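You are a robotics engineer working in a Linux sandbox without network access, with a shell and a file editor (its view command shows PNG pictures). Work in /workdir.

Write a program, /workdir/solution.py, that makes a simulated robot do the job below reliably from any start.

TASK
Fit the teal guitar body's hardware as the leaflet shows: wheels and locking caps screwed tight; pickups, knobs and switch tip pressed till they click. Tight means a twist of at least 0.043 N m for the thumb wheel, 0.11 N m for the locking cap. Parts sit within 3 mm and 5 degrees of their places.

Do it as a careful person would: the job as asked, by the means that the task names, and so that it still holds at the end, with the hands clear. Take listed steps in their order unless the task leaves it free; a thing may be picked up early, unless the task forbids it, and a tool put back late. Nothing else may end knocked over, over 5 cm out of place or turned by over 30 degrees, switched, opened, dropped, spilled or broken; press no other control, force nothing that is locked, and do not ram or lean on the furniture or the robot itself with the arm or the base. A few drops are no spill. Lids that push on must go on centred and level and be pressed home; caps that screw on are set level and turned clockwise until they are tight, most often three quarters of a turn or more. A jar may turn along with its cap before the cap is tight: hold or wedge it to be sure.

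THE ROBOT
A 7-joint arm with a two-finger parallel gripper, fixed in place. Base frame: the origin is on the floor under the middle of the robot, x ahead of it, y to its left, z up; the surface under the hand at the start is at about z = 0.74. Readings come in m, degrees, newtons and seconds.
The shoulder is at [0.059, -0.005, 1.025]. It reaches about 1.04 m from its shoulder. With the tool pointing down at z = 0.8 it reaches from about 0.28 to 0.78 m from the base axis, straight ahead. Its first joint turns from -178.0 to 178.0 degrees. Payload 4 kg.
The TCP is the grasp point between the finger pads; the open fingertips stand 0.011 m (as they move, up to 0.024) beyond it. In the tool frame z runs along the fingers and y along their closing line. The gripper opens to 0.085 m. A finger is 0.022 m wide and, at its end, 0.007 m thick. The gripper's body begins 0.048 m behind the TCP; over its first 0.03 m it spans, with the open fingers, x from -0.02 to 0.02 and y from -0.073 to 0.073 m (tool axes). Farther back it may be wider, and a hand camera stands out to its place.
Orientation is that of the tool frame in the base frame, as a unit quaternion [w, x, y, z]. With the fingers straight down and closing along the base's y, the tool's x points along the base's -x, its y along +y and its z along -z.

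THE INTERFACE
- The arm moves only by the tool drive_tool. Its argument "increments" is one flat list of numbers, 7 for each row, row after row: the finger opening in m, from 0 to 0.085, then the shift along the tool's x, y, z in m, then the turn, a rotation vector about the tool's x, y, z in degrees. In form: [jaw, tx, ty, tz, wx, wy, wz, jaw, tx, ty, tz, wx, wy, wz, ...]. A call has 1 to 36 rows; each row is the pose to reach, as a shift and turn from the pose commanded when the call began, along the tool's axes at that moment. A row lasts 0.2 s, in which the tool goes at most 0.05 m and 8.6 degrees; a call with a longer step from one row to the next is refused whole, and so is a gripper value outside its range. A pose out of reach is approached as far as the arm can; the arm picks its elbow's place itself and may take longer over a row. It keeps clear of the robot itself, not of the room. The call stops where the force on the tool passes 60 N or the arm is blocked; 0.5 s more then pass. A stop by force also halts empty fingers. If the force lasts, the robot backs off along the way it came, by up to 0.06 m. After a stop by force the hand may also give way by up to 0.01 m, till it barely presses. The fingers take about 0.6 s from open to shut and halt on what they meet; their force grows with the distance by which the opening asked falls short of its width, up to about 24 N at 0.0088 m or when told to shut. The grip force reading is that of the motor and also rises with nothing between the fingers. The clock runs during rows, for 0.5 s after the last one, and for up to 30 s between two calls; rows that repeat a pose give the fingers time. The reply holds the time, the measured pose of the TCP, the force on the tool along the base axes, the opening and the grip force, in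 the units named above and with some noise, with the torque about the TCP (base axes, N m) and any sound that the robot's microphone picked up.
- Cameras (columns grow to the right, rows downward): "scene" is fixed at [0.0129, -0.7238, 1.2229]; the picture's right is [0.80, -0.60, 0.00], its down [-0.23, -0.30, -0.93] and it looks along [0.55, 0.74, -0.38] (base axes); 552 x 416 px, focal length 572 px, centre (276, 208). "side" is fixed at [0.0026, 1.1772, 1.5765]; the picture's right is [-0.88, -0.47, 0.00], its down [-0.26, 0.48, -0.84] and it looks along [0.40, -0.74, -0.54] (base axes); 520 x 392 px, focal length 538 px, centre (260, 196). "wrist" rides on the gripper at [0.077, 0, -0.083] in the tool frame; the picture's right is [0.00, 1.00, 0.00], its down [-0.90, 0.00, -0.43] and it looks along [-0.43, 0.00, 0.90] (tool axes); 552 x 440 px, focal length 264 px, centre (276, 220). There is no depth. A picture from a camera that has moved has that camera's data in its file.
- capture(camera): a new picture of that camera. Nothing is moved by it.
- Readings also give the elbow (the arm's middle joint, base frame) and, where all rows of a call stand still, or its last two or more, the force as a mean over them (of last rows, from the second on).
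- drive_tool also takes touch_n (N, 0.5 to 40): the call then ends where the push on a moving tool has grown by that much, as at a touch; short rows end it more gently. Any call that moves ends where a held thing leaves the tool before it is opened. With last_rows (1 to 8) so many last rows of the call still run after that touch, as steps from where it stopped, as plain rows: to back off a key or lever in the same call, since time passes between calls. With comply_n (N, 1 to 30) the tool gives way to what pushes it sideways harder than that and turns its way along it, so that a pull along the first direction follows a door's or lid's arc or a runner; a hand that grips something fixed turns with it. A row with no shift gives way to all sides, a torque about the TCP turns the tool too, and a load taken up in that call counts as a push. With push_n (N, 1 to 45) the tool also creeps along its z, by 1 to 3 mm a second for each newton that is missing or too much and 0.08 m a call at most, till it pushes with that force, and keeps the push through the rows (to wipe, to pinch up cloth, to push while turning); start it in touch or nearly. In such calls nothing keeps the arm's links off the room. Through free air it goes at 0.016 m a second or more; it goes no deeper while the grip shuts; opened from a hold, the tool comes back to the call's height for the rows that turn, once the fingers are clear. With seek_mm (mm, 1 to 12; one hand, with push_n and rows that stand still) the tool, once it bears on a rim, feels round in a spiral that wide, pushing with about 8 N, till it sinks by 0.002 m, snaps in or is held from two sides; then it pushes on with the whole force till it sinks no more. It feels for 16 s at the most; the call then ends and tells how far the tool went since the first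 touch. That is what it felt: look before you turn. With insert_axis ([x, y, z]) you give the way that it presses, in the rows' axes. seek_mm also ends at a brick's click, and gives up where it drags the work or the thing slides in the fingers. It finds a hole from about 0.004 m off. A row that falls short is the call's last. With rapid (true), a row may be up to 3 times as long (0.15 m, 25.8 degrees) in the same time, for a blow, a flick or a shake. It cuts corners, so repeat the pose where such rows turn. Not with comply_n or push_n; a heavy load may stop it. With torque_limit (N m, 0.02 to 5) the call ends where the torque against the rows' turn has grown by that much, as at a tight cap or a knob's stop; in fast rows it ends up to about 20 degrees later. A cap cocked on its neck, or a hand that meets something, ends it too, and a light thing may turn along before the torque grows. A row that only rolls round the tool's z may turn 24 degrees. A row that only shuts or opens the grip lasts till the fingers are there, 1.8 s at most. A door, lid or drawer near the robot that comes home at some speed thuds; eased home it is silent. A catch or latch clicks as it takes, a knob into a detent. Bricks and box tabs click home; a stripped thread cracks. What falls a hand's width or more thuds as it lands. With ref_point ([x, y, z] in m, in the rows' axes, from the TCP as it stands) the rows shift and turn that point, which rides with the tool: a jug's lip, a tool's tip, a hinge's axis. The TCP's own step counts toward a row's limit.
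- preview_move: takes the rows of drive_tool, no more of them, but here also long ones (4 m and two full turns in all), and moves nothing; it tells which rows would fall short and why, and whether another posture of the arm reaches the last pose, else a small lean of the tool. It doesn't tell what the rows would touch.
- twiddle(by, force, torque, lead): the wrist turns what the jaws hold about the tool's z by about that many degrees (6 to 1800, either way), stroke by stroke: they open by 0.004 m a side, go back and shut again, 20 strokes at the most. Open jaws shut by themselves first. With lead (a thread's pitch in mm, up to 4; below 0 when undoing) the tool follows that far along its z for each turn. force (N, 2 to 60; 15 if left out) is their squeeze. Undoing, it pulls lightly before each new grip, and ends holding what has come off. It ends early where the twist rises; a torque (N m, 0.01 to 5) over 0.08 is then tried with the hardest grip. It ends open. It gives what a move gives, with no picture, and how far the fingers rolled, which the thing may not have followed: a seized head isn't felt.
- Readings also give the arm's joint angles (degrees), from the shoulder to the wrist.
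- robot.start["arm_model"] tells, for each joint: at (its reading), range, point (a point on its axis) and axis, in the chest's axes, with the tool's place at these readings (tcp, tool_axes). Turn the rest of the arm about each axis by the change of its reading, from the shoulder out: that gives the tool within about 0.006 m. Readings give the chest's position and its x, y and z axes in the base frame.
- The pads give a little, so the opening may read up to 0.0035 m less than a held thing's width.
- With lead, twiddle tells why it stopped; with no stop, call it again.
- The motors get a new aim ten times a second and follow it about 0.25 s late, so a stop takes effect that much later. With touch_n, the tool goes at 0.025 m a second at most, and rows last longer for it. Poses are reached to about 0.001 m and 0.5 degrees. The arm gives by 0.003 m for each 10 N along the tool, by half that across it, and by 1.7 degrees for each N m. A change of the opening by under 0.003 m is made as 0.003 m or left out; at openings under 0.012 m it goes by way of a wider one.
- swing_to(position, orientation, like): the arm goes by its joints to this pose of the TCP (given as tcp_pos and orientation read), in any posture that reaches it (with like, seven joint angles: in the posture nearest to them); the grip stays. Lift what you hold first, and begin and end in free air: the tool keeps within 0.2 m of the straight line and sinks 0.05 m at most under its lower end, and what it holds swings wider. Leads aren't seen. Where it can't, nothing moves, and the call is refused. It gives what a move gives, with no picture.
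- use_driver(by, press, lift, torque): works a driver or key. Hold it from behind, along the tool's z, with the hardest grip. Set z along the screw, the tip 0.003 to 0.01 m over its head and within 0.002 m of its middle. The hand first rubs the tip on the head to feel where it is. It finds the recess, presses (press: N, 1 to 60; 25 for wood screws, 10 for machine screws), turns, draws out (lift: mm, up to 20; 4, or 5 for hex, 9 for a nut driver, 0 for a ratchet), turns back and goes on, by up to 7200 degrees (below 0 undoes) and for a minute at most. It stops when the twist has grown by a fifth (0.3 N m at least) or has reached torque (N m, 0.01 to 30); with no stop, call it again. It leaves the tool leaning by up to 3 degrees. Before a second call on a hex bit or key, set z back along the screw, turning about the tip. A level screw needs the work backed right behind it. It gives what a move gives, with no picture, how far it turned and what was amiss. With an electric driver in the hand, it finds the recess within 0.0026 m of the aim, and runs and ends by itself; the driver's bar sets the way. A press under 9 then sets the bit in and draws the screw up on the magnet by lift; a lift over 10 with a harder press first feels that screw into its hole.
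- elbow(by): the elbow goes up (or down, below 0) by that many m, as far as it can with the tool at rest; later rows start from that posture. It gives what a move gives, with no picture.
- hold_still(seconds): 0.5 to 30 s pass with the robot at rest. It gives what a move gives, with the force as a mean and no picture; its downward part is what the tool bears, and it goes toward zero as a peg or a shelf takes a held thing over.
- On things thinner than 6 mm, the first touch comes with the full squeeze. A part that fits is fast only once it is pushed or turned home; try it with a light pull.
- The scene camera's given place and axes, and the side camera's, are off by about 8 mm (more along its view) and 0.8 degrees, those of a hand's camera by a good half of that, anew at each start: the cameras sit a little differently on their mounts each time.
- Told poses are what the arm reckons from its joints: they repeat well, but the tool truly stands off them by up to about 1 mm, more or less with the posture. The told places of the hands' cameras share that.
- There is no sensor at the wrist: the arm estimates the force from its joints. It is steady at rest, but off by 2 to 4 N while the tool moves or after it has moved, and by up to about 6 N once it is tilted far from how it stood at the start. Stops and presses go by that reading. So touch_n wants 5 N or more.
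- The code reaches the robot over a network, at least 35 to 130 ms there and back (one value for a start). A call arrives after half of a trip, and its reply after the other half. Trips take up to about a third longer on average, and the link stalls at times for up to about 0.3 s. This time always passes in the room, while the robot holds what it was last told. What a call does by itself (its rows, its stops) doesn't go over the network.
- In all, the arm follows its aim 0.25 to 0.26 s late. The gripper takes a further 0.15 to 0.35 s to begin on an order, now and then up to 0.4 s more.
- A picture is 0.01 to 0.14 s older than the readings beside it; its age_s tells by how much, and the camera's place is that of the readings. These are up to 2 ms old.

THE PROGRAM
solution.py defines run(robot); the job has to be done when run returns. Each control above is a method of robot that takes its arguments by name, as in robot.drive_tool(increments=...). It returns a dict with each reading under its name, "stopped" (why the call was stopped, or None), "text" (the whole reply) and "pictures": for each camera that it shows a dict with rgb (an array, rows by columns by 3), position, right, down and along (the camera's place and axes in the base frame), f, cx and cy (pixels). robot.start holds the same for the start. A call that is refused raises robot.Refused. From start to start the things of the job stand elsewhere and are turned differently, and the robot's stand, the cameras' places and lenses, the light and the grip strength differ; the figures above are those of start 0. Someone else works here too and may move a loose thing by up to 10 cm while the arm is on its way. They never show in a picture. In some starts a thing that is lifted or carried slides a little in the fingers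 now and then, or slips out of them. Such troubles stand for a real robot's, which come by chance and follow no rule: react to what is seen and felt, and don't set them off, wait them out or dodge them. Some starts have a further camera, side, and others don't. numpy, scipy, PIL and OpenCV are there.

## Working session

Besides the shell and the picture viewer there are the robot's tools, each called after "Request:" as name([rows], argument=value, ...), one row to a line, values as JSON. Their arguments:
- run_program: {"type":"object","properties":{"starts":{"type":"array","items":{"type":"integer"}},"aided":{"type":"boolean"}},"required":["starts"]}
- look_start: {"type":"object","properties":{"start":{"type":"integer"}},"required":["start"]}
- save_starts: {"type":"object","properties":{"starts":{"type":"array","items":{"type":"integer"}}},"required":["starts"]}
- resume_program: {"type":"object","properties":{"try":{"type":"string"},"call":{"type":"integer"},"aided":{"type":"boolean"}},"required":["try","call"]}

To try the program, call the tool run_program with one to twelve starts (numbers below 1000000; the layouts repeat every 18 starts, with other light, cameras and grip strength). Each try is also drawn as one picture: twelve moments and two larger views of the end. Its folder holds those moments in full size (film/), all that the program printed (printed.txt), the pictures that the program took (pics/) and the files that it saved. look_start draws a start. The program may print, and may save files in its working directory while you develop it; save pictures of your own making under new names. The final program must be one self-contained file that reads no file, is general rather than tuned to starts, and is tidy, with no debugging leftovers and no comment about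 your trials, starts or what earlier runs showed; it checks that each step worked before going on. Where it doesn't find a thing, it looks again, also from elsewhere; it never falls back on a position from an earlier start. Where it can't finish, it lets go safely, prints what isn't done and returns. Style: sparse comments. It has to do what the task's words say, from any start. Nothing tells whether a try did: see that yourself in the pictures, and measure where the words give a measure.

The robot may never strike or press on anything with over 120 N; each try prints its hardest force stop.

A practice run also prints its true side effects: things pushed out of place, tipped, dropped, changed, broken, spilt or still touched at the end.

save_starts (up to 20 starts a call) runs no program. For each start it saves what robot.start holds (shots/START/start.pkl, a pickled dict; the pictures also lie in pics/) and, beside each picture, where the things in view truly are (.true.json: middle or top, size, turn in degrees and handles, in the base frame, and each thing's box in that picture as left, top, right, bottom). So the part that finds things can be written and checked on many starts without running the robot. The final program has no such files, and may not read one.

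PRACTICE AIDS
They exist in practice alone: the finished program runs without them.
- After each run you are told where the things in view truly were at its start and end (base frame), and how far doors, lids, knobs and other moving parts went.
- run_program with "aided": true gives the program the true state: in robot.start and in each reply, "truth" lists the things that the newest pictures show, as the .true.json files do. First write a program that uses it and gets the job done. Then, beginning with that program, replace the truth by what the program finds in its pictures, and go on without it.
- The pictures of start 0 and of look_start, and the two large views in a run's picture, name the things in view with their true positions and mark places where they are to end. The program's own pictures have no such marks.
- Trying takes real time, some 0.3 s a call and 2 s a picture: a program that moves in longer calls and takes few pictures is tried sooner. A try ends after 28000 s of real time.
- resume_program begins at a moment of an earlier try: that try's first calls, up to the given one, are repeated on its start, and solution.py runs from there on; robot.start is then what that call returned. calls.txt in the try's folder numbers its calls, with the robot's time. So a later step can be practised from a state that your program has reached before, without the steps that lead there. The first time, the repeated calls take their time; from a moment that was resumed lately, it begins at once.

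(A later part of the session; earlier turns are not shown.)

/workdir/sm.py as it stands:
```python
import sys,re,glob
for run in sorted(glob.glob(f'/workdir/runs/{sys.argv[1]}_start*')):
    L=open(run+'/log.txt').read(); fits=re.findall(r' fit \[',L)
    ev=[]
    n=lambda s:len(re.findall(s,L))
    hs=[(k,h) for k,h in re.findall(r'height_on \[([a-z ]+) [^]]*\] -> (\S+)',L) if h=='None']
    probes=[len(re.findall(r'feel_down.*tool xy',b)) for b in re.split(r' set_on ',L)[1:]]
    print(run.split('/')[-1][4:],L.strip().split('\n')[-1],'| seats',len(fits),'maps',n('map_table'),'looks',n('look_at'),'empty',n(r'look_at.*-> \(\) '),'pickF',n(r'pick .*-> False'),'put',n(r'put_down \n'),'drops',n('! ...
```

Request:
run_program(starts=[1803,1804,1806,1808,1810,1814,900001,900012,900013,900007,900016,900005])

```text
start 1803: the program ran to its end; ended at 2757 s after 1652 calls; force stops 0; side effects: none; picture: runs/019_start1803/film.png
truly, at the start (base frame, m): guitar body middle [0.512, 0.083, 0.773], turned -93.0 degrees; saddle bridge middle [0.438, 0.364, 0.755], turned -89.0 degrees; stop tailpiece middle [0.423, -0.191, 0.755], turned -90.0 degrees; thumb wheel middle [0.684, 0.368, 0.744], turned -117.0 degrees; locking cap middle [0.461, -0.268, 0.756], turned 71.0 degrees; thumb wheel middle [0.479, 0.407, 0.753], turned -128.0 degrees; locking cap middle [0.6, -0.237, 0.756], turned -176.0 degrees; guitar pickup middle [0.407, -0.341, 0.755], turned 85.0 degrees; guitar pickup middle [0.546, 0.534, 0.755], turned 24.0 degrees; volume knob middle [0.314, -0.136, 0.747], turned -24.0 degrees; volume knob middle [0.689, -0.27, 0.747], turned 155.0 degrees; tone knob middle [0.447, 0.503, 0.747], turned 89.0 degrees; tone knob middle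 [0.397, 0.437, 0.756], turned -89.0 degrees; switch tip middle [0.515, -0.188, 0.755], turned -44.0 degrees; brown hardware board middle [0.493, -0.225, 0.744], turned -90.0 degrees; green mini plug middle [0.594, -0.332, 0.754], turned -90.0 degrees
truly, at the end (base frame, m): guitar body middle [0.512, 0.083, 0.773], turned -93.0 degrees; saddle bridge middle [0.516, 0.133, 0.799], turned -93.0 degrees; stop tailpiece middle [0.519, 0.182, 0.792], turned -93.0 degrees; thumb wheel middle [0.553, 0.131, 0.788], turned -125.0 degrees; locking cap middle [0.56, 0.179, 0.805], turned 107.0 degrees; thumb wheel middle [0.479, 0.135, 0.788], turned -154.0 degrees; locking cap middle [0.478, 0.183, 0.805], turned -142.0 degrees; guitar pickup middle [0.407, -0.341, 0.755], turned 85.0 degrees; guitar pickup middle [0.433, 0.52, 0.755], turned 122.0 degrees; volume knob middle [0.314, -0.136, 0.747], turned -24.0 degrees; volume knob middle [0.689, -0.27, 0.747], turned 155.0 degrees; tone knob middle [0.457, 0.49, 0.747], turned 92.0 degrees; tone knob middle [0.397, 0.437, 0.756], turned -89.0 degrees; switch tip middle [0.515, -0.188, 0.755], turned -44.0 degrees; brown hardware board middle [0.493, -0.225, 0.744], turned -90.0 degrees; green mini plug middle [0.594, -0.332, 0.754], turned -90.0 degrees
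Stopped: no black pickup was found. Not fitted: black pickup, cream pickup, volume knob, volume knob, tone knob, tone knob, switch tip.

start 1804: the program ran to its end; ended at 3561 s after 2184 calls; force stops 0; side effects: none; picture: runs/019_start1804/film.png
truly, at the start (base frame, m): guitar body middle [0.543, -0.02, 0.773], turned -90.0 degrees; saddle bridge middle [0.458, 0.252, 0.755], turned -177.0 degrees; stop tailpiece middle [0.473, -0.291, 0.755], turned -90.0 degrees; thumb wheel middle [0.712, 0.256, 0.744], turned -99.0 degrees; locking cap middle [0.583, -0.365, 0.756], turned -90.0 degrees; thumb wheel middle [0.567, 0.333, 0.753], turned -90.0 degrees; locking cap middle [0.728, -0.282, 0.747], turned -128.0 degrees; guitar pickup middle [0.75, -0.079, 0.755], turned -26.0 degrees; guitar pickup middle [0.377, 0.264, 0.76], turned -8.0 degrees; volume knob middle [0.452, -0.448, 0.747], turned 28.0 degrees; volume knob middle [0.365, -0.407, 0.747], turned -51.0 degrees; tone knob middle [0.427, 0.394, 0.747], turned 142.0 degrees; tone knob middle [0.512, 0.395, 0.747], turned -88.0 degrees; switch tip middle [0.533, -0.365, 0.757], turned -90.0 degrees; brown hardware board middle [0.543, -0.325, 0.744], turned -90.0 degrees; green mini plug middle [0.644, -0.432, 0.754], turned -90.0 degrees
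truly, at the end (base frame, m): guitar body middle [0.543, -0.021, 0.773], turned -90.0 degrees; saddle bridge middle [0.546, 0.029, 0.799], turned 90.0 degrees; stop tailpiece middle [0.545, 0.077, 0.792], turned -90.0 degrees; thumb wheel middle [0.582, 0.03, 0.788], turned -120.0 degrees; locking cap middle [0.586, 0.078, 0.805], turned -79.0 degrees; thumb wheel middle [0.508, 0.029, 0.788], turned 15.0 degrees; locking cap middle [0.504, 0.077, 0.805], turned -123.0 degrees; guitar pickup middle [0.545, -0.11, 0.78], turned -90.0 degrees; guitar pickup middle [0.545, -0.018, 0.78], turned -90.0 degrees; volume knob middle [0.455, 0.019, 0.791], turned 73.0 degrees; volume knob middle [0.415, 0.051, 0.791], turned 12.0 degrees; tone knob middle [0.458, 0.081, 0.791], turned 93.0 degrees; tone knob middle [0.424, 0.115, 0.791], turned -127.0 degrees; switch tip middle [0.529, -0.231, 0.746], turned -88.0 degrees; brown hardware board middle [0.543, -0.325, 0.744], turned -90.0 degrees; green mini plug middle [0.644, -0.432, 0.754], turned -90.0 degrees
Stopped: the switch tip could not be picked up. Not fitted: switch tip.

start 1806: the program ran to its end; ended at 1626 s after 834 calls; force stops 0; side effects: none; picture: runs/019_start1806/film.png
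truly, at the start (base frame, m): guitar body middle [0.472, -0.019, 0.773], turned -93.0 degrees; saddle bridge middle [0.568, 0.395, 0.746], turned -77.0 degrees; stop tailpiece middle [0.373, -0.291, 0.755], turned -90.0 degrees; thumb wheel middle [0.357, 0.28, 0.753], turned 54.0 degrees; locking cap middle [0.458, -0.333, 0.756], turned -178.0 degrees; thumb wheel middle [0.429, 0.278, 0.753], turned -101.0 degrees; locking cap middle [0.27, -0.282, 0.747], turned -18.0 degrees; guitar pickup middle [0.436, -0.443, 0.755], turned 101.0 degrees; guitar pickup middle [0.644, 0.299, 0.755], turned 32.0 degrees; volume knob middle [0.304, -0.443, 0.747], turned -49.0 degrees; volume knob middle [0.56, -0.328, 0.756], turned 106.0 degrees; tone knob middle [0.42, 0.363, 0.756], turned -30.0 degrees; tone knob middle [0.36, 0.372, 0.753], turned 88.0 degrees; switch tip middle [0.454, -0.277, 0.755], turned 83.0 degrees; beige hardware board middle [0.443, 0.295, 0.744], turned -90.0 degrees
truly, at the end (base frame, m): guitar body middle [0.472, -0.019, 0.773], turned -93.0 degrees; saddle bridge middle [0.477, 0.03, 0.799], turned -93.0 degrees; stop tailpiece middle [0.479, 0.078, 0.792], turned -93.0 degrees; thumb wheel middle [0.513, 0.029, 0.788], turned 12.0 degrees; locking cap middle [0.438, 0.081, 0.805], turned -141.0 degrees; thumb wheel middle [0.439, 0.033, 0.788], turned -157.0 degrees; locking cap middle [0.52, 0.077, 0.805], turned 33.0 degrees; guitar pickup middle [0.469, -0.109, 0.78], turned 87.0 degrees; guitar pickup middle [0.474, -0.017, 0.78], turned 87.0 degrees; volume knob middle [0.386, 0.025, 0.791], turned 16.0 degrees; volume knob middle [0.348, 0.059, 0.791], turned 151.0 degrees; tone knob middle [0.392, 0.087, 0.791], turned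 -59.0 degrees; tone knob middle [0.36, 0.123, 0.791], turned 72.0 degrees; switch tip middle [0.55, -0.175, 0.799], turned 10.0 degrees; brown hardware board middle [0.443, -0.325, 0.744], turned -90.0 degrees; green mini plug middle [0.544, -0.432, 0.754], turned -90.0 degrees

start 1808: the program ran to its end; ended at 1627 s after 793 calls; force stops 0; side effects: none; picture: runs/019_start1808/film.png
truly, at the start (base frame, m): guitar body middle [0.551, 0.029, 0.773], turned -92.0 degrees; saddle bridge middle [0.541, 0.494, 0.746], turned 25.0 degrees; stop tailpiece middle [0.446, -0.278, 0.755], turned 136.0 degrees; thumb wheel middle [0.383, 0.359, 0.744], turned -73.0 degrees; locking cap middle [0.535, -0.238, 0.756], turned 79.0 degrees; thumb wheel middle [0.568, 0.361, 0.753], turned -148.0 degrees; locking cap middle [0.36, -0.363, 0.747], turned 125.0 degrees; guitar pickup middle [0.75, -0.25, 0.755], turned 86.0 degrees; guitar pickup middle [0.735, 0.456, 0.755], turned 143.0 degrees; volume knob middle [0.637, -0.242, 0.756], turned 17.0 degrees; volume knob middle [0.546, -0.408, 0.747], turned 41.0 degrees; tone knob middle [0.452, 0.464, 0.747], turned 145.0 degrees; tone knob middle [0.466, 0.411, 0.756], turned -179.0 degrees; switch tip middle [0.519, -0.302, 0.755], turned 34.0 degrees; beige hardware board middle [0.565, 0.344, 0.744], turned -92.0 degrees; guitar leaflet middle [0.896, 0.042, 0.873], turned -96.0 degrees
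truly, at the end (base frame, m): guitar body middle [0.551, 0.03, 0.773], turned -92.0 degrees; saddle bridge middle [0.555, 0.08, 0.799], turned -92.0 degrees; stop tailpiece middle [0.557, 0.128, 0.792], turned 87.0 degrees; thumb wheel middle [0.592, 0.078, 0.788], turned -109.0 degrees; locking cap middle [0.598, 0.126, 0.805], turned 106.0 degrees; thumb wheel middle [0.518, 0.081, 0.788], turned -173.0 degrees; locking cap middle [0.516, 0.129, 0.805], turned 171.0 degrees; guitar pickup middle [0.549, -0.06, 0.78], turned 88.0 degrees; guitar pickup middle [0.553, 0.031, 0.78], turned 88.0 degrees; volume knob middle [0.465, 0.073, 0.791], turned 57.0 degrees; volume knob middle [0.426, 0.107, 0.791], turned 103.0 degrees; tone knob middle [0.47, 0.135, 0.791], turned 117.0 degrees; tone knob middle [0.438, 0.171, 0.791], turned 149.0 degrees; switch tip middle [0.63, -0.126, 0.799], turned -137.0 degrees; brown hardware board middle [0.543, -0.275, 0.744], turned -90.0 degrees; green mini plug middle [0.644, -0.382, 0.754], turned -90.0 degrees

start 1810: the program ran to its end; ended at 1817 s after 964 calls; force stops 0; side effects: none; picture: runs/019_start1810/film.png
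truly, at the start (base frame, m): guitar body middle [0.593, -0.07, 0.773], turned -90.0 degrees; saddle bridge middle [0.492, 0.244, 0.755], turned 81.0 degrees; stop tailpiece middle [0.512, -0.359, 0.755], turned -67.0 degrees; thumb wheel middle [0.78, 0.069, 0.744], turned -116.0 degrees; locking cap middle [0.589, -0.331, 0.756], turned 150.0 degrees; thumb wheel middle [0.618, 0.263, 0.753], turned -141.0 degrees; locking cap middle [0.726, -0.384, 0.756], turned 88.0 degrees; guitar pickup middle [0.658, -0.341, 0.764], turned -90.0 degrees; guitar pickup middle [0.611, 0.416, 0.755], turned -126.0 degrees; volume knob middle [0.585, -0.459, 0.752], turned 175.0 degrees; volume knob middle [0.52, -0.526, 0.747], turned 112.0 degrees; tone knob middle [0.492, 0.367, 0.747], turned -175.0 degrees; tone knob middle [0.539, 0.337, 0.747], turned 163.0 degrees; switch tip middle [0.589, -0.384, 0.755], turned -154.0 degrees; beige hardware board middle [0.592, 0.232, 0.744], turned -95.0 degrees
truly, at the end (base frame, m): guitar body middle [0.593, -0.071, 0.773], turned -90.0 degrees; saddle bridge middle [0.594, -0.021, 0.799], turned 90.0 degrees; stop tailpiece middle [0.595, 0.027, 0.792], turned -90.0 degrees; thumb wheel middle [0.557, -0.021, 0.788], turned -110.0 degrees; locking cap middle [0.635, 0.027, 0.805], turned 166.0 degrees; thumb wheel middle [0.631, -0.021, 0.788], turned -169.0 degrees; locking cap middle [0.553, 0.027, 0.805], turned 120.0 degrees; guitar pickup middle [0.595, -0.161, 0.78], turned -90.0 degrees; guitar pickup middle [0.595, -0.069, 0.78], turned -90.0 degrees; volume knob middle [0.464, 0.001, 0.791], turned -103.0 degrees; volume knob middle [0.504, -0.031, 0.791], turned 163.0 degrees; tone knob middle [0.507, 0.031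, 0.791], turned 143.0 degrees; tone knob middle [0.473, 0.065, 0.791], turned 111.0 degrees; switch tip middle [0.679, -0.223, 0.799], turned -118.0 degrees; brown hardware board middle [0.593, -0.375, 0.744], turned -90.0 degrees

start 1814: the program ran to its end; ended at 1212 s after 712 calls; force stops 0; side effects: none; picture: runs/019_start1814/film.png
truly, at the start (base frame, m): guitar body middle [0.563, -0.016, 0.773], turned -93.0 degrees; saddle bridge middle [0.751, 0.274, 0.746], turned 82.0 degrees; stop tailpiece middle [0.473, -0.291, 0.755], turned -90.0 degrees; thumb wheel middle [0.715, 0.412, 0.744], turned 27.0 degrees; locking cap middle [0.587, -0.328, 0.756], turned -120.0 degrees; thumb wheel middle [0.521, 0.308, 0.753], turned 104.0 degrees; locking cap middle [0.375, -0.363, 0.747], turned -149.0 degrees; guitar pickup middle [0.519, -0.413, 0.762], turned 148.0 degrees; guitar pickup middle [0.597, 0.29, 0.764], turned 97.0 degrees; volume knob middle [0.419, -0.362, 0.756], turned 8.0 degrees; volume knob middle [0.432, -0.441, 0.747], turned -11.0 degrees; tone knob middle [0.505, 0.383, 0.753], turned -98.0 degrees; tone knob middle [0.446, 0.353, 0.756], turned 151.0 degrees; switch tip middle [0.544, -0.316, 0.755], turned -151.0 degrees; brown hardware board middle [0.543, -0.325, 0.744], turned -90.0 degrees
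truly, at the end (base frame, m): guitar body middle [0.563, -0.016, 0.773], turned -93.0 degrees; saddle bridge middle [0.751, 0.274, 0.746], turned 82.0 degrees; stop tailpiece middle [0.527, -0.284, 0.755], turned -88.0 degrees; thumb wheel middle [0.555, 0.433, 0.744], turned 56.0 degrees; locking cap middle [0.587, -0.328, 0.756], turned -120.0 degrees; thumb wheel middle [0.605, 0.032, 0.788], turned 76.0 degrees; locking cap middle [0.375, -0.363, 0.747], turned -149.0 degrees; guitar pickup middle [0.519, -0.413, 0.762], turned 148.0 degrees; guitar pickup middle [0.597, 0.29, 0.764], turned 97.0 degrees; volume knob middle [0.419, -0.362, 0.756], turned 8.0 degrees; volume knob middle [0.432, -0.441, 0.747], turned -11.0 degrees; tone knob middle [0.505, 0.383, 0.753], turned -98.0 degrees; tone knob middle [0.446, 0.353, 0.756], turned 151.0 degrees; switch tip middle [0.544, -0.316, 0.755], turned -151.0 degrees; beige hardware board middle [0.54, 0.306, 0.744], turned -90.0 degrees
Stopped: the thumb wheel could not be picked up. Not fitted: thumb wheel, saddle bridge, stop tailpiece, locking cap, locking cap, black pickup, cream pickup, volume knob, volume knob, tone knob, tone knob, switch tip.

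start 900001: the program ran to its end; ended at 1538 s after 809 calls; force stops 0; side effects: none; picture: runs/019_start900001/film.png
truly, at the start (base frame, m): guitar body middle [0.523, -0.02, 0.773], turned -90.0 degrees; saddle bridge middle [0.495, 0.432, 0.746], turned 118.0 degrees; stop tailpiece middle [0.423, -0.291, 0.755], turned -90.0 degrees; thumb wheel middle [0.583, 0.443, 0.744], turned 164.0 degrees; locking cap middle [0.533, -0.365, 0.756], turned -90.0 degrees; thumb wheel middle [0.498, 0.336, 0.753], turned -109.0 degrees; locking cap middle [0.401, -0.413, 0.749], turned -7.0 degrees; guitar pickup middle [0.615, -0.347, 0.764], turned -115.0 degrees; guitar pickup middle [0.657, 0.254, 0.76], turned 88.0 degrees; volume knob middle [0.429, -0.357, 0.756], turned 171.0 degrees; volume knob middle [0.691, -0.266, 0.747], turned -51.0 degrees; tone knob middle [0.456, 0.335, 0.756], turned -90.0 degrees; tone knob middle [0.412, 0.404, 0.747], turned 171.0 degrees; switch tip middle [0.483, -0.365, 0.757], turned -90.0 degrees; beige hardware board middle [0.493, 0.295, 0.744], turned -90.0 degrees
truly, at the end (base frame, m): guitar body middle [0.523, -0.02, 0.773], turned -90.0 degrees; saddle bridge middle [0.525, 0.03, 0.799], turned 90.0 degrees; stop tailpiece middle [0.525, 0.078, 0.792], turned -90.0 degrees; thumb wheel middle [0.562, 0.03, 0.788], turned 128.0 degrees; locking cap middle [0.566, 0.078, 0.805], turned -62.0 degrees; thumb wheel middle [0.488, 0.03, 0.788], turned -151.0 degrees; locking cap middle [0.484, 0.078, 0.805], turned -177.0 degrees; guitar pickup middle [0.525, -0.11, 0.78], turned -90.0 degrees; guitar pickup middle [0.525, -0.018, 0.78], turned 90.0 degrees; volume knob middle [0.435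, 0.02, 0.791], turned -144.0 degrees; volume knob middle [0.395, 0.052, 0.791], turned -24.0 degrees; tone knob middle [0.438, 0.082, 0.791], turned -124.0 degrees; tone knob middle [0.404, 0.116, 0.791], turned 144.0 degrees; switch tip middle [0.609, -0.172, 0.799], turned -61.0 degrees; brown hardware board middle [0.493, -0.325, 0.744], turned -90.0 degrees

start 900012: the program ran to its end; ended at 1525 s after 765 calls; force stops 0; side effects: none; picture: runs/019_start900012/film.png
truly, at the start (base frame, m): guitar body middle [0.643, 0.03, 0.773], turned -90.0 degrees; saddle bridge middle [0.573, 0.274, 0.754], turned -72.0 degrees; stop tailpiece middle [0.573, -0.241, 0.755], turned -90.0 degrees; thumb wheel middle [0.572, 0.332, 0.753], turned 118.0 degrees; locking cap middle [0.683, -0.315, 0.756], turned -90.0 degrees; thumb wheel middle [0.654, 0.33, 0.753], turned 76.0 degrees; locking cap middle [0.651, -0.395, 0.747], turned 84.0 degrees; guitar pickup middle [0.719, -0.24, 0.764], turned 56.0 degrees; guitar pickup middle [0.718, 0.5, 0.755], turned 131.0 degrees; volume knob middle [0.513, -0.368, 0.747], turned -24.0 degrees; volume knob middle [0.595, -0.418, 0.747], turned 8.0 degrees; tone knob middle [0.616, 0.425, 0.752], turned -36.0 degrees; tone knob middle [0.564, 0.474, 0.747], turned -9.0 degrees; switch tip middle [0.648, -0.231, 0.755], turned -11.0 degrees; brown hardware board middle [0.643, -0.275, 0.744], turned -90.0 degrees; green mini plug middle [0.744, -0.382, 0.754], turned -90.0 degrees
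truly, at the end (base frame, m): guitar body middle [0.643, 0.029, 0.773], turned -90.0 degrees; saddle bridge middle [0.645, 0.079, 0.799], turned -90.0 degrees; stop tailpiece middle [0.645, 0.127, 0.792], turned -90.0 degrees; thumb wheel middle [0.608, 0.079, 0.788], turned 93.0 degrees; locking cap middle [0.686, 0.127, 0.805], turned -66.0 degrees; thumb wheel middle [0.682, 0.079, 0.788], turned 52.0 degrees; locking cap middle [0.604, 0.127, 0.805], turned 110.0 degrees; guitar pickup middle [0.645, -0.061, 0.78], turned 90.0 degrees; guitar pickup middle [0.645, 0.031, 0.78], turned 90.0 degrees; volume knob middle [0.555, 0.069, 0.791], turned 55.0 degrees; volume knob middle [0.515, 0.101, 0.791], turned 64.0 degrees; tone knob middle [0.524, 0.165, 0.791], turned -48.0 degrees; tone knob middle [0.558, 0.131, 0.791], turned -33.0 degrees; switch tip middle [0.729, -0.123, 0.799], turned -138.0 degrees; brown hardware board middle [0.643, -0.275, 0.744], turned -90.0 degrees

start 900013: the program ran to its end; ended at 1770 s after 940 calls; force stops 0; side effects: none; picture: runs/019_start900013/film.png
truly, at the start (base frame, m): guitar body middle [0.593, 0.03, 0.773], turned -90.0 degrees; saddle bridge middle [0.448, 0.43, 0.747], turned 85.0 degrees; stop tailpiece middle [0.523, -0.19, 0.749], turned -92.0 degrees; thumb wheel middle [0.596, 0.496, 0.744], turned 15.0 degrees; locking cap middle [0.642, -0.29, 0.756], turned -106.0 degrees; thumb wheel middle [0.629, 0.394, 0.753], turned 28.0 degrees; locking cap middle [0.468, -0.323, 0.756], turned 149.0 degrees; guitar pickup middle [0.795, -0.245, 0.755], turned 104.0 degrees; guitar pickup middle [0.528, 0.31, 0.764], turned 180.0 degrees; volume knob middle [0.584, -0.439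, 0.747], turned -174.0 degrees; volume knob middle [0.489, -0.384, 0.747], turned 130.0 degrees; tone knob middle [0.56, 0.398, 0.756], turned -74.0 degrees; tone knob middle [0.495, 0.459, 0.747], turned 83.0 degrees; switch tip middle [0.625, -0.251, 0.755], turned -50.0 degrees; beige hardware board middle [0.593, 0.345, 0.744], turned -90.0 degrees
truly, at the end (base frame, m): guitar body middle [0.593, 0.03, 0.773], turned -90.0 degrees; saddle bridge middle [0.595, 0.079, 0.799], turned -90.0 degrees; stop tailpiece middle [0.595, 0.127, 0.792], turned -90.0 degrees; thumb wheel middle [0.558, 0.08, 0.788], turned -27.0 degrees; locking cap middle [0.636, 0.128, 0.805], turned -91.0 degrees; thumb wheel middle [0.632, 0.08, 0.788], turned 7.0 degrees; locking cap middle [0.554, 0.128, 0.805], turned 176.0 degrees; guitar pickup middle [0.595, -0.06, 0.78], turned 90.0 degrees; guitar pickup middle [0.595, 0.032, 0.78], turned 90.0 degrees; volume knob middle [0.465, 0.102, 0.791], turned -126.0 degrees; volume knob middle [0.505, 0.07, 0.791], turned -177.0 degrees; tone knob middle [0.474, 0.166, 0.791], turned -84.0 degrees; tone knob middle [0.508, 0.132, 0.791], turned 55.0 degrees; switch tip middle [0.679, -0.122, 0.799], turned 131.0 degrees; brown hardware board middle [0.593, -0.275, 0.744], turned -90.0 degrees

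start 900007: the program ran to its end; ended at 1737 s after 902 calls; force stops 0; side effects: none; picture: runs/019_start900007/film.png
truly, at the start (base frame, m): guitar body middle [0.511, 0.051, 0.773], turned -90.0 degrees; saddle bridge middle [0.685, 0.339, 0.746], turned 28.0 degrees; stop tailpiece middle [0.423, -0.241, 0.755], turned -90.0 degrees; thumb wheel middle [0.404, 0.333, 0.753], turned 64.0 degrees; locking cap middle [0.533, -0.315, 0.756], turned -90.0 degrees; thumb wheel middle [0.47, 0.365, 0.753], turned -119.0 degrees; locking cap middle [0.354, -0.4, 0.747], turned -132.0 degrees; guitar pickup middle [0.672, -0.322, 0.755], turned 177.0 degrees; guitar pickup middle [0.566, 0.483, 0.755], turned 128.0 degrees; volume knob middle [0.322, -0.244, 0.747], turned -93.0 degrees; volume knob middle [0.319, 0.064, 0.747], turned 43.0 degrees; tone knob middle [0.407, 0.445, 0.747], turned 62.0 degrees; tone knob middle [0.406, 0.391, 0.756], turned 11.0 degrees; switch tip middle [0.484, -0.285, 0.755], turned -5.0 degrees; guitar leaflet middle [0.847, 0.089, 0.873], turned -89.0 degrees; beige hardware board middle [0.493, 0.345, 0.744], turned -90.0 degrees
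truly, at the end (base frame, m): guitar body middle [0.511, 0.05, 0.773], turned -90.0 degrees; saddle bridge middle [0.513, 0.1, 0.799], turned -90.0 degrees; stop tailpiece middle [0.513, 0.148, 0.792], turned -90.0 degrees; thumb wheel middle [0.476, 0.1, 0.788], turned 34.0 degrees; locking cap middle [0.553, 0.148, 0.805], turned -55.0 degrees; thumb wheel middle [0.55, 0.1, 0.788], turned -149.0 degrees; locking cap middle [0.471, 0.148, 0.805], turned -85.0 degrees; guitar pickup middle [0.514, -0.04, 0.78], turned -90.0 degrees; guitar pickup middle [0.513, 0.052, 0.78], turned 91.0 degrees; volume knob middle [0.423, 0.089, 0.791], turned -49.0 degrees; volume knob middle [0.382, 0.121, 0.791], turned 73.0 degrees; tone knob middle [0.391, 0.185, 0.791], turned 19.0 degrees; tone knob middle [0.425, 0.151, 0.791], turned -11.0 degrees; switch tip middle [0.598, -0.101, 0.799], turned -28.0 degrees; brown hardware board middle [0.493, -0.275, 0.744], turned -90.0 degrees; green mini plug middle [0.594, -0.382, 0.754], turned -90.0 degrees

start 900016: the program ran to its end; ended at 1622 s after 777 calls; force stops 0; side effects: none; picture: runs/019_start900016/film.png
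truly, at the start (base frame, m): guitar body middle [0.601, 0.12, 0.773], turned -90.0 degrees; saddle bridge middle [0.488, 0.445, 0.755], turned 93.0 degrees; stop tailpiece middle [0.523, -0.141, 0.755], turned -90.0 degrees; thumb wheel middle [0.44, 0.362, 0.744], turned -18.0 degrees; locking cap middle [0.628, -0.19, 0.756], turned -116.0 degrees; thumb wheel middle [0.615, 0.399, 0.753], turned -13.0 degrees; locking cap middle [0.525, -0.317, 0.747], turned 121.0 degrees; guitar pickup middle [0.658, -0.141, 0.764], turned -90.0 degrees; guitar pickup middle [0.602, 0.601, 0.755], turned 83.0 degrees; volume knob middle [0.798, -0.127, 0.747], turned -10.0 degrees; volume knob middle [0.427, -0.179, 0.747], turned -107.0 degrees; tone knob middle [0.563, 0.481, 0.756], turned -92.0 degrees; tone knob middle [0.485, 0.523, 0.752], turned 145.0 degrees; switch tip middle [0.564, -0.196, 0.755], turned 135.0 degrees; beige hardware board middle [0.599, 0.439, 0.744], turned -92.0 degrees
truly, at the end (base frame, m): guitar body middle [0.601, 0.12, 0.773], turned -90.0 degrees; saddle bridge middle [0.603, 0.17, 0.799], turned 90.0 degrees; stop tailpiece middle [0.603, 0.218, 0.792], turned -90.0 degrees; thumb wheel middle [0.639, 0.17, 0.788], turned -43.0 degrees; locking cap middle [0.643, 0.218, 0.805], turned -55.0 degrees; thumb wheel middle [0.565, 0.17, 0.788], turned -35.0 degrees; locking cap middle [0.561, 0.218, 0.805], turned 160.0 degrees; guitar pickup middle [0.603, 0.03, 0.78], turned -89.0 degrees; guitar pickup middle [0.603, 0.122, 0.78], turned 91.0 degrees; volume knob middle [0.472, 0.191, 0.791], turned 23.0 degrees; volume knob middle [0.513, 0.159, 0.791], turned -57.0 degrees; tone knob middle [0.515, 0.221, 0.791], turned -110.0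 degrees; tone knob middle [0.481, 0.255, 0.791], turned 122.0 degrees; switch tip middle [0.688, -0.031, 0.799], turned -133.0 degrees; brown hardware board middle [0.593, -0.175, 0.744], turned -90.0 degrees; green mini plug middle [0.694, -0.282, 0.754], turned -90.0 degrees

start 900005: the program ran to its end; ended at 1581 s after 817 calls; force stops 0; side effects: none; picture: runs/019_start900005/film.png
truly, at the start (base frame, m): guitar body middle [0.462, 0.032, 0.773], turned -93.0 degrees; saddle bridge middle [0.508, 0.298, 0.755], turned -127.0 degrees; stop tailpiece middle [0.362, -0.252, 0.755], turned -172.0 degrees; thumb wheel middle [0.625, 0.279, 0.744], turned 26.0 degrees; locking cap middle [0.483, -0.315, 0.756], turned -90.0 degrees; thumb wheel middle [0.48, 0.373, 0.753], turned -90.0 degrees; locking cap middle [0.65, -0.232, 0.747], turned -122.0 degrees; guitar pickup middle [0.508, -0.241, 0.764], turned -90.0 degrees; guitar pickup middle [0.442, 0.497, 0.755], turned 178.0 degrees; volume knob middle [0.389, -0.403, 0.747], turned -38.0 degrees; volume knob middle [0.626, -0.329, 0.747], turned 178.0 degrees; tone knob middle [0.406, 0.396, 0.756], turned -142.0 degrees; tone knob middle [0.326, 0.413, 0.752], turned 3.0 degrees; switch tip middle [0.491, -0.287, 0.755], turned -5.0 degrees; brown hardware board middle [0.443, -0.275, 0.744], turned -90.0 degrees; green mini plug middle [0.544, -0.382, 0.754], turned -90.0 degrees
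truly, at the end (base frame, m): guitar body middle [0.462, 0.031, 0.773], turned -93.0 degrees; saddle bridge middle [0.468, 0.081, 0.799], turned -93.0 degrees; stop tailpiece middle [0.47, 0.129, 0.792], turned -93.0 degrees; thumb wheel middle [0.43, 0.083, 0.788], turned 15.0 degrees; locking cap middle [0.429, 0.131, 0.805], turned -6.0 degrees; thumb wheel middle [0.504, 0.079, 0.788], turned -117.0 degrees; locking cap middle [0.511, 0.127, 0.805], turned -90.0 degrees; guitar pickup middle [0.46, -0.059, 0.78], turned -93.0 degrees; guitar pickup middle [0.465, 0.033, 0.78], turned 87.0 degrees; volume knob middle [0.377, 0.076, 0.791], turned 21.0 degrees; volume knob middle [0.338, 0.11, 0.791], turned -103.0 degrees; tone knob middle [0.383, 0.138, 0.791], turned -173.0 degrees; tone knob middle [0.351, 0.173, 0.791], turned -97.0 degrees; switch tip middle [0.54, -0.125, 0.799], turned -91.0 degrees; brown hardware board middle [0.443, -0.275, 0.744], turned -90.0 degrees; guitar leaflet middle [0.811, 0.008, 0.873], turned -89.0 degrees
```

```bash
cd /workdir; python3 sm.py 019 | cut -c1-220; cat lg.sh; sed -n '/fit \[thumb wheel -48,-37/,$p' runs/019_start1814/log.txt | cut -c1-210 | head -90; grep -n "look_at" runs/019_start1814/log.txt | head -24 | cut -c1-200
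```

```text
start1803 END 1652 510 2757.1 2058 | seats 7 maps 6 looks 86 empty 69 pickF 1 put 2 drops 1 recover 2 ontop 0 hNone [] probes 4 | Stopped: no black pickup was found. Not fitted: black pickup, cream pickup, volume knob, v
start1804 END 2184 628 3561.4 2685 | seats 13 maps 7 looks 74 empty 37 pickF 17 put 5 drops 3 recover 4 ontop 0 hNone [] probes 7 | Stopped: the switch tip could not be picked up. Not fitted: switch tip.
start1806 END 834 219 1625.8 1408 | seats 13 maps 2 looks 20 empty 6 pickF 0 put 1 drops 0 recover 0 ontop 0 hNone [] probes 4 | 
start1808 END 793 195 1626.9 1367 | seats 13 maps 1 looks 17 empty 0 pickF 0 put 4 drops 0 recover 0 ontop 0 hNone [] probes 7 | 
start1810 END 964 251 1817.3 1512 | seats 13 maps 2 looks 24 empty 6 pickF 1 put 5 drops 0 recover 0 ontop 0 hNone [] probes 4 | 
start1814 END 712 192 1211.5 1041 | seats 2 maps 1 looks 29 empty 2 pickF 0 put 16 drops 0 recover 1 ontop 0 hNone [] probes 2 | Stopped: the thumb wheel could not be picked up. Not fitted: thumb wheel, saddle bridge, st
start900001 END 809 213 1537.9 1387 | seats 13 maps 2 looks 17 empty 1 pickF 1 put 2 drops 0 recover 0 ontop 0 hNone [] probes 4 | 
start900005 END 817 198 1580.7 1423 | seats 13 maps 1 looks 16 empty 0 pickF 0 put 4 drops 0 recover 0 ontop 0 hNone [] probes 6 | 
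start900007 END 901 231 1736.8 1455 | seats 13 maps 2 looks 20 empty 3 pickF 0 put 5 drops 1 recover 1 ontop 0 hNone [] probes 4 | 
start900012 END 765 197 1524.5 1355 | seats 13 maps 1 looks 16 empty 0 pickF 0 put 4 drops 0 recover 0 ontop 0 hNone [] probes 4 | 
start900013 END 940 248 1769.7 1509 | seats 13 maps 2 looks 24 empty 6 pickF 0 put 6 drops 0 recover 0 ontop 0 hNone [] probes 2 | 
start900016 END 777 191 1621.6 1401 | seats 13 maps 1 looks 14 empty 0 pickF 0 put 4 drops 0 recover 0 ontop 0 hNone [] probes 5 | 
#!/bin/bash
cut -c1-200 runs/$1/log.txt | sed -E 's/feel_down \[[^]]*\]/fd/; s/look_in_hand/lih/; s/straight=//; s/fingers rolled/rolled/; s/stopped: the twist at the wrist rose to the torque asked for/TIGHT/; s/^ +//' | grep -v 'fd 0.0040 7 -> -\?0.000'
c343 p108 fit [thumb wheel -48,-37]
  c343 p108 fetch thumb wheel
      c347 p109 feel_down [0.709, 0.4081, 0.766] 0.0040 7 -> -0.0002 
    c343 p108 pick <thumb wheel [0.7157, 0.4122, 0.7433] T0 s0.75> G(straight=False tilt10 yaw31 jaw0.035 off[3.9, 0.0, 23.8]) -> True w0.0208 j[32.0, 75.0, -2.0, 27.0, 3.0, 68.0, -2.0]
    c349 p109 put_down 
      c350 p109 feel_down [0.5494, 0.4283, 0.7616] -> 0.0040 
    c353 p109 look_at [0.5551, 0.4334, 0.743] -> (<thumb wheel [0.5553, 0.4324, 0.7426] T0 s0.68>) 
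      c369 p114 feel_down [0.5553, 0.4324, 0.7644] 0.0040 7 -> -0.0003 
    c365 p113 pick <thumb wheel [0.5553, 0.4324, 0.7426] T0 s0.68> G(straight=False tilt0 yaw35 jaw0.035 off[0.0, 0.0, 21.8]) -> True w0.0208 j[42.0, 63.0, 1.0, 53.0, -1.0, 64.0, -5.0]
    c371 p114 put_down 
      c372 p114 feel_down [0.5548, 0.4329, 0.7605] -> 0.0037 
    c375 p114 look_at [0.5548, 0.433, 0.7427] -> (<thumb wheel [0.5547, 0.4326, 0.7427] T0 s0.67>) 
      c403 p123 feel_down [0.5547, 0.4326, 0.7645] 0.0040 7 -> -0.0002 
    c399 p122 pick <thumb wheel [0.5547, 0.4326, 0.7427] T0 s0.67> G(straight=False tilt0 yaw40 jaw0.035 off[0.0, 0.0, 21.8]) -> True w0.0208 j[42.0, 63.0, 3.0, 53.0, -3.0, 64.0, 1.0]
    c405 p123 put_down 
      c406 p123 feel_down [0.555, 0.433, 0.7603] -> 0.0037 
    c409 p123 look_at [0.5545, 0.4328, 0.7427] -> (<thumb wheel [0.5546, 0.4327, 0.7425] T0 s0.67>) 
      c437 p132 feel_down [0.5546, 0.4327, 0.7663] 0.0040 7 -> -0.0009 
    c433 p131 pick <thumb wheel [0.5546, 0.4327, 0.7425] T0 s0.67> G(straight=False tilt0 yaw41 jaw0.035 off[0.0, 0.0, 23.8]) -> True w0.0208 j[44.0, 63.0, 7.0, 53.0, -7.0, 64.0, 3.0]
    c439 p132 put_down 
      c440 p132 feel_down [0.5551, 0.4331, 0.7627] -> 0.0036 
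    c443 p132 look_at [0.5552, 0.4332, 0.7426] -> (<thumb wheel [0.5553, 0.4331, 0.7424] T0 s0.68>) 
      c459 p137 feel_down [0.5553, 0.4331, 0.7662] 0.0040 7 -> -0.0008 
    c455 p136 pick <thumb wheel [0.5553, 0.4331, 0.7424] T0 s0.68> G(straight=False tilt0 yaw37 jaw0.035 off[0.0, 0.0, 23.8]) -> True w0.0208 j[46.0, 63.0, 13.0, 53.0, -13.0, 65.0, 2.0]
    c461 p137 put_down 
      c462 p137 feel_down [0.5552, 0.4332, 0.7623] -> 0.0035 
    c465 p137 look_at [0.5549, 0.4331, 0.7425] -> (<thumb wheel [0.5553, 0.433, 0.7423] T0 s0.68>) 
      c481 p142 feel_down [0.5553, 0.433, 0.7661] 0.0040 7 -> -0.0004 
    c477 p141 pick <thumb wheel [0.5553, 0.433, 0.7423] T0 s0.68> G(straight=False tilt0 yaw39 jaw0.035 off[0.0, 0.0, 23.8]) -> True w0.0208 j[47.0, 63.0, 15.0, 54.0, -15.0, 64.0, 5.0]
    c483 p142 put_down 
      c484 p142 feel_down [0.5547, 0.4328, 0.7626] -> 0.0034 
    c487 p142 look_at [0.555, 0.4333, 0.7424] -> (<thumb wheel [0.5551, 0.4329, 0.7422] T0 s0.70>) 
      c503 p147 feel_down [0.5551, 0.4329, 0.766] 0.0040 7 -> -0.0008 
    c499 p146 pick <thumb wheel [0.5551, 0.4329, 0.7422] T0 s0.70> G(straight=False tilt0 yaw41 jaw0.035 off[0.0, 0.0, 23.8]) -> True w0.0208 j[47.0, 64.0, 17.0, 53.0, -17.0, 65.0, 9.0]
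    c505 p147 put_down 
      c506 p147 feel_down [0.5548, 0.4329, 0.763] -> 0.0028 
    c509 p147 look_at [0.555, 0.4333, 0.7418] -> (<thumb wheel [0.5552, 0.4329, 0.7422] T0 s0.75>) 
      c525 p152 feel_down [0.5552, 0.4329, 0.766] 0.0040 7 -> -0.0004 
    c521 p151 pick <thumb wheel [0.5552, 0.4329, 0.7422] T0 s0.75> G(straight=False tilt0 yaw41 jaw0.035 off[0.0, 0.0, 23.8]) -> True w0.0208 j[49.0, 64.0, 21.0, 54.0, -21.0, 66.0, 11.0]
    c527 p152 put_down 
      c528 p152 feel_down [0.5548, 0.4328, 0.7624] -> 0.0031 
    c531 p152 look_at [0.5553, 0.4334, 0.7421] -> (<thumb wheel [0.5555, 0.4332, 0.7423] T0 s0.68>) 
      c547 p157 feel_down [0.5555, 0.4332, 0.7661] 0.0040 7 -> -0.0007 
    c543 p156 pick <thumb wheel [0.5555, 0.4332, 0.7423] T0 s0.68> G(straight=False tilt0 yaw36 jaw0.035 off[0.0, 0.0, 23.8]) -> True w0.0208 j[50.0, 64.0, 24.0, 54.0, -24.0, 66.0, 7.0]
    c549 p157 put_down 
      c550 p157 feel_down [0.5546, 0.4327, 0.7622] -> 0.0032 
    c553 p157 look_at [0.5551, 0.4333, 0.7422] -> (<thumb wheel [0.555, 0.433, 0.742] T0 s0.71>) 
      c569 p162 feel_down [0.555, 0.433, 0.7657] 0.0040 7 -> -0.0006 
    c565 p161 pick <thumb wheel [0.555, 0.433, 0.742] T0 s0.71> G(straight=False tilt0 yaw38 jaw0.035 off[0.0, 0.0, 23.8]) -> True w0.0208 j[51.0, 65.0, 28.0, 54.0, -27.0, 67.0, 11.0]
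    c571 p162 put_down 
      c572 p162 feel_down [0.5548, 0.4329, 0.7623] -> 0.0031 
    c575 p162 rise  -> None 
    c577 p162 look_at [0.5549, 0.4333, 0.7421] -> (<thumb wheel [0.5557, 0.4337, 0.7425] T0 s0.69>) 
      c593 p167 feel_down [0.5557, 0.4337, 0.7663] 0.0040 7 -> -0.0006 
    c589 p166 pick <thumb wheel [0.5557, 0.4337, 0.7425] T0 s0.69> G(straight=False tilt0 yaw34 jaw0.035 off[0.0, 0.0, 23.8]) -> True w0.02 j[40.0, 63.0, -2.0, 53.0, 2.0, 64.0, -8.0]
    c595 p167 put_down 
      c596 p167 feel_down [0.5548, 0.4328, 0.7634] -> 0.0033 
    c599 p167 look_at [0.5552, 0.433, 0.7423] -> (<thumb wheel [0.5554, 0.4328, 0.7427] T0 s0.68>) 
      c615 p172 feel_down [0.5554, 0.4328, 0.7645] 0.0040 7 -> 0.0001 
    c611 p171 pick <thumb wheel [0.5554, 0.4328, 0.7427] T0 s0.68> G(straight=False tilt0 yaw36 jaw0.035 off[0.0, 0.0, 21.8]) -> True w0.02 j[41.0, 64.0, 0.0, 53.0, -0.0, 64.0, -4.0]
    c617 p172 put_down 
      c618 p172 feel_down [0.5548, 0.4328, 0.7606] -> 0.0035 
    c621 p172 look_at [0.555, 0.4331, 0.7425] -> (<thumb wheel [0.5552, 0.4329, 0.7426] T0 s0.70>) 
      c637 p177 feel_down [0.5552, 0.4329, 0.7644] 0.0040 7 -> -0.0002 
    c633 p176 pick <thumb wheel [0.5552, 0.4329, 0.7426] T0 s0.70> G(straight=False tilt0 yaw45 jaw0.035 off[0.0, 0.0, 21.8]) -> True w0.02 j[42.0, 63.0, 2.0, 53.0, -2.0, 64.0, 5.0]
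    c639 p177 put_down 
      c640 p177 feel_down [0.5546, 0.4327, 0.7604] -> 0.0035 
    c643 p177 look_at [0.5547, 0.4327, 0.7425] -> (<thumb wheel [0.5549, 0.4323, 0.7427] T0 s0.72>) 
      c659 p182 feel_down [0.5549, 0.4323, 0.7645] 0.0040 7 -> -0.0009 
    c655 p181 pick <thumb wheel [0.5549, 0.4323, 0.7427] T0 s0.72> G(straight=False tilt0 yaw44 jaw0.035 off[0.0, 0.0, 21.8]) -> True w0.0204 j[43.0, 63.0, 5.0, 53.0, -5.0, 64.0, 5.0]
    c661 p182 put_down 
      c662 p182 feel_down [0.5551, 0.4331, 0.7605] -> 0.0036 
    c665 p182 look_at [0.5551, 0.4334, 0.7426] -> (<thumb wheel [0.5552, 0.4333, 0.7424] T0 s0.69>) 
      c681 p187 feel_down [0.5552, 0.4333, 0.7662] 0.0040 7 -> -0.0006 
    c677 p186 pick <thumb wheel [0.5552, 0.4333, 0.7424] T0 s0.69> G(straight=False tilt0 yaw37 jaw0.035 off[0.0, 0.0, 23.8]) -> True w0.02 j[44.0, 63.0, 8.0, 53.0, -8.0, 64.0, 0.0]
    c683 p187 put_down 
      c684 p187 feel_down [0.5552, 0.4331, 0.7622] -> 0.0035 
    c687 p187 look_at [0.5551, 0.4333, 0.7426] -> (<thumb wheel [0.5553, 0.4329, 0.7423] T0 s0.69>) 
      c703 p192 feel_down [0.5553, 0.4329, 0.7661] 0.0040 7 -> -0.0004 
    c699 p191 pick <thumb wheel [0.5553, 0.4329, 0.7423] T0 s0.69> G(straight=False tilt0 yaw43 jaw0.035 off[0.0, 0.0, 23.8]) -> True w0.02 j[45.0, 63.0, 11.0, 53.0, -11.0, 64.0, 7.0]
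    c705 p192 put_down 
      c706 p192 feel_down [0.5547, 0.4328, 0.7623] -> 0.0035 
    fetch RAISED Unfinished the thumb wheel could not be picked up 
  fit RAISED Unfinished the thumb wheel could not be picked up 
c709 p192 recover 
c710 p192 rise  -> None 
END 712 192 1211.5 1041
5:  c78 p25 look_at [0.711, 0.415, 0.751] 0.0000 -> (<thumb wheel [0.7157, 0.4122, 0.7433] T0 s0.75>) 
6:  c90 p29 look_at [0.432, -0.443, 0.751] 0.0000 -> (<volume knob [0.4325, -0.442, 0.7455] T0 s0.72>) 
7:  c102 p33 look_at [0.378, -0.362, 0.751] 0.0000 -> (<locking cap [0.3763, -0.3641, 0.7457] T0 s0.66>) 
8:  c114 p37 look_at [0.447, 0.352, 0.751] 0.0000 -> (<tone knob [0.4465, 0.3547, 0.7547] T0 s0.62>) 
9:  c138 p45 look_at [0.588, -0.326, 0.751] 0.0000 -> (<locking cap [0.5879, -0.3288, 0.7546] T0 s0.61>) 
10:  c162 p53 look_at [0.519, 0.3115, 0.751] 0.0000 -> (<thumb wheel [0.5213, 0.3086, 0.7519] T0 s0.73>) 
11:  c174 p57 look_at [0.4875, -0.44, 0.751] 0.0000 -> (<cream pickup [0.5199, -0.4133, 0.7608] T10 s0.55>) 
12:  c198 p65 look_at [0.543, -0.3155, 0.751] 0.0000 -> (<stop tailpiece [0.5281, -0.2846, 0.7535] T0 s0.66> <switch tip [0.5449, -0.3171, 0.7539] T85 s0.58>) 
13:  c222 p73 look_at [0.5055, 0.391, 0.751] 0.0000 -> (<tone knob [0.5053, 0.3836, 0.7519] T35 s0.63>) 
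14:  c246 p81 look_at [0.423, -0.3545, 0.751] 0.0000 -> (<volume knob [0.4199, -0.3629, 0.7546] T0 s0.65>) 
15:  c258 p85 look_at [0.768, 0.2755, 0.751] 0.0000 -> (<saddle bridge [0.7522, 0.274, 0.7456] T0 s0.78>) 
16:  c270 p89 look_at [0.435, -0.2885, 0.751] 0.0000 -> () 
17:  c282 p93 look_at [0.45, -0.287, 0.751] 0.0000 -> () 
18:  c294 p97 look_at [0.5565, 0.3085, 0.751] 0.0000 -> (<black pickup [0.5974, 0.291, 0.764] T0 s0.64>) 
40:    c353 p109 look_at [0.5551, 0.4334, 0.743] -> (<thumb wheel [0.5553, 0.4324, 0.7426] T0 s0.68>) 
45:    c375 p114 look_at [0.5548, 0.433, 0.7427] -> (<thumb wheel [0.5547, 0.4326, 0.7427] T0 s0.67>) 
50:    c409 p123 look_at [0.5545, 0.4328, 0.7427] -> (<thumb wheel [0.5546, 0.4327, 0.7425] T0 s0.67>) 
55:    c443 p132 look_at [0.5552, 0.4332, 0.7426] -> (<thumb wheel [0.5553, 0.4331, 0.7424] T0 s0.68>) 
60:    c465 p137 look_at [0.5549, 0.4331, 0.7425] -> (<thumb wheel [0.5553, 0.433, 0.7423] T0 s0.68>) 
65:    c487 p142 look_at [0.555, 0.4333, 0.7424] -> (<thumb wheel [0.5551, 0.4329, 0.7422] T0 s0.70>) 
70:    c509 p147 look_at [0.555, 0.4333, 0.7418] -> (<thumb wheel [0.5552, 0.4329, 0.7422] T0 s0.75>) 
75:    c531 p152 look_at [0.5553, 0.4334, 0.7421] -> (<thumb wheel [0.5555, 0.4332, 0.7423] T0 s0.68>) 
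80:    c553 p157 look_at [0.5551, 0.4333, 0.7422] -> (<thumb wheel [0.555, 0.433, 0.742] T0 s0.71>) 
86:    c577 p162 look_at [0.5549, 0.4333, 0.7421] -> (<thumb wheel [0.5557, 0.4337, 0.7425] T0 s0.69>) 
```

```bash
cd /workdir && head -4 runs/019_start1814/log.txt | cut -c1-200; sed -n '/fit \[black pickup/,$p' runs/019_start1803/log.txt | cut -c1-210 | awk '!/-> \(\) $/ || ++n<14' | head -60
```

```text
c0 p0 search _
    c0 p0 rise  -> None 
      body True 0.91 [ 2.2 -2.9 -2.3]
  c0 p0 map_table  -> None (None, '[0.5671, -0.0143, 0.781]', [-1.0, -1.4, 3.6, -6.5, -1.7, -2.2])
c559 p155 fit [black pickup 0,0]
  c559 p155 fetch black pickup
      c563 p156 feel_down [0.5484, 0.5356, 0.7813] 0.0040 7 -> -0.0005 
    c559 p155 pick <black pickup [0.5469, 0.5349, 0.756] T0 s0.75> G(straight=False tilt10 yaw24 jaw0.082 off[-6.0, 0.0, 24.6]) -> True w0.068 j[52.0, 65.0, 9.0, 46.0, -4.0, 60.0, -24.0]
    c565 p156 put_down 
      c566 p156 feel_down [0.4191, 0.5516, 0.7761] -> 0.0061 
    c569 p156 look_at [0.4198, 0.5506, 0.7562] -> (<black pickup [0.4202, 0.5497, 0.7556] T0 s0.74>) 
      c585 p161 feel_down [0.4202, 0.5497, 0.7867] 0.0040 7 -> -0.0004 
    c581 p160 pick <black pickup [0.4202, 0.5497, 0.7556] T0 s0.74> G(straight=True tilt0 yaw30 jaw0.05 off[0.0, 0.0, 31.1]) -> True w0.0355 j[57.0, 62.0, 1.0, 52.0, -1.0, 66.0, -26.0]
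  c587 p161 set_on [black pickup 0,0]
    c587 p161 look_in_hand  -> (V -0.0008 0.7272) 
      ! drive_tool  [0.4387, 0.5079, 0.8366] 0.0 [-1.7, -0.4, -0.3] ['stopped in row 6: the held thing left the tool; the commanded pose is now t']
    set_on RAISED Trouble stopped in row 6: the held thing left the tool 
  c590 p162 recover 
  c592 p162 fetch black pickup
    c592 p162 look_at [0.4388, 0.5081, 0.7607] -> (<tone knob [0.4577, 0.4906, 0.7467] T0 s0.79>) 
    c604 p166 search _
        c604 p166 rise  -> None 
      c604 p166 map_table  -> None (None, '[0.5147, 0.0857, 0.7816]', [1.0, -2.5, -0.8, 6.4, -2.8, -7.3])
      c661 p184 look_at [0.39, 0.5185, 0.751] 0.0000 -> () 
      c673 p188 look_at [0.4755, 0.5275, 0.751] 0.0000 -> () 
      c685 p192 look_at [0.4455, 0.562, 0.751] 0.0000 -> () 
      c697 p196 look_at [0.408, 0.487, 0.751] 0.0000 -> () 
      c709 p200 look_at [0.5085, 0.1105, 0.7875] 0.0000 -> () 
      c721 p204 look_at [0.546, 0.328, 0.751] 0.0000 -> () 
        c733 p208 rise  -> None 
      c733 p208 map_table  -> None (None, '[0.5147, 0.0857, 0.7816]', [1.0, -2.5, -0.8, 6.4, -2.8, -7.3])
      c790 p226 look_at [0.4995, -0.035, 0.7872] 0.0000 -> () 
      c802 p230 look_at [0.5175, -0.035, 0.7872] 0.0000 -> () 
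      c814 p234 look_at [0.6075, 0.2755, 0.751] 0.0000 -> () 
      c826 p238 look_at [0.4185, 0.541, 0.751] 0.0000 -> () 
      c838 p242 look_at [0.5535, 0.2905, 0.751] 0.0000 -> () 
      c850 p246 look_at [0.459, 0.5575, 0.751] 0.0000 -> () 
      c862 p250 look_at [0.5385, 0.292, 0.751] 0.0000 -> () 
        c886 p258 rise  -> None 
      c886 p258 map_table  -> None (None, '[0.5147, 0.0857, 0.7816]', [1.0, -2.5, -0.8, 6.4, -2.8, -7.3])
        c1111 p332 rise  -> None 
      c1111 p332 map_table  -> None (None, '[0.5147, 0.0857, 0.7816]', [1.0, -2.5, -0.8, 6.4, -2.8, -7.3])
    fetch RAISED Unfinished no black pickup was found 
  fit RAISED Unfinished no black pickup was found 
c1649 p510 recover 
c1650 p510 rise  -> None 
END 1652 510 2757.1 2058
```

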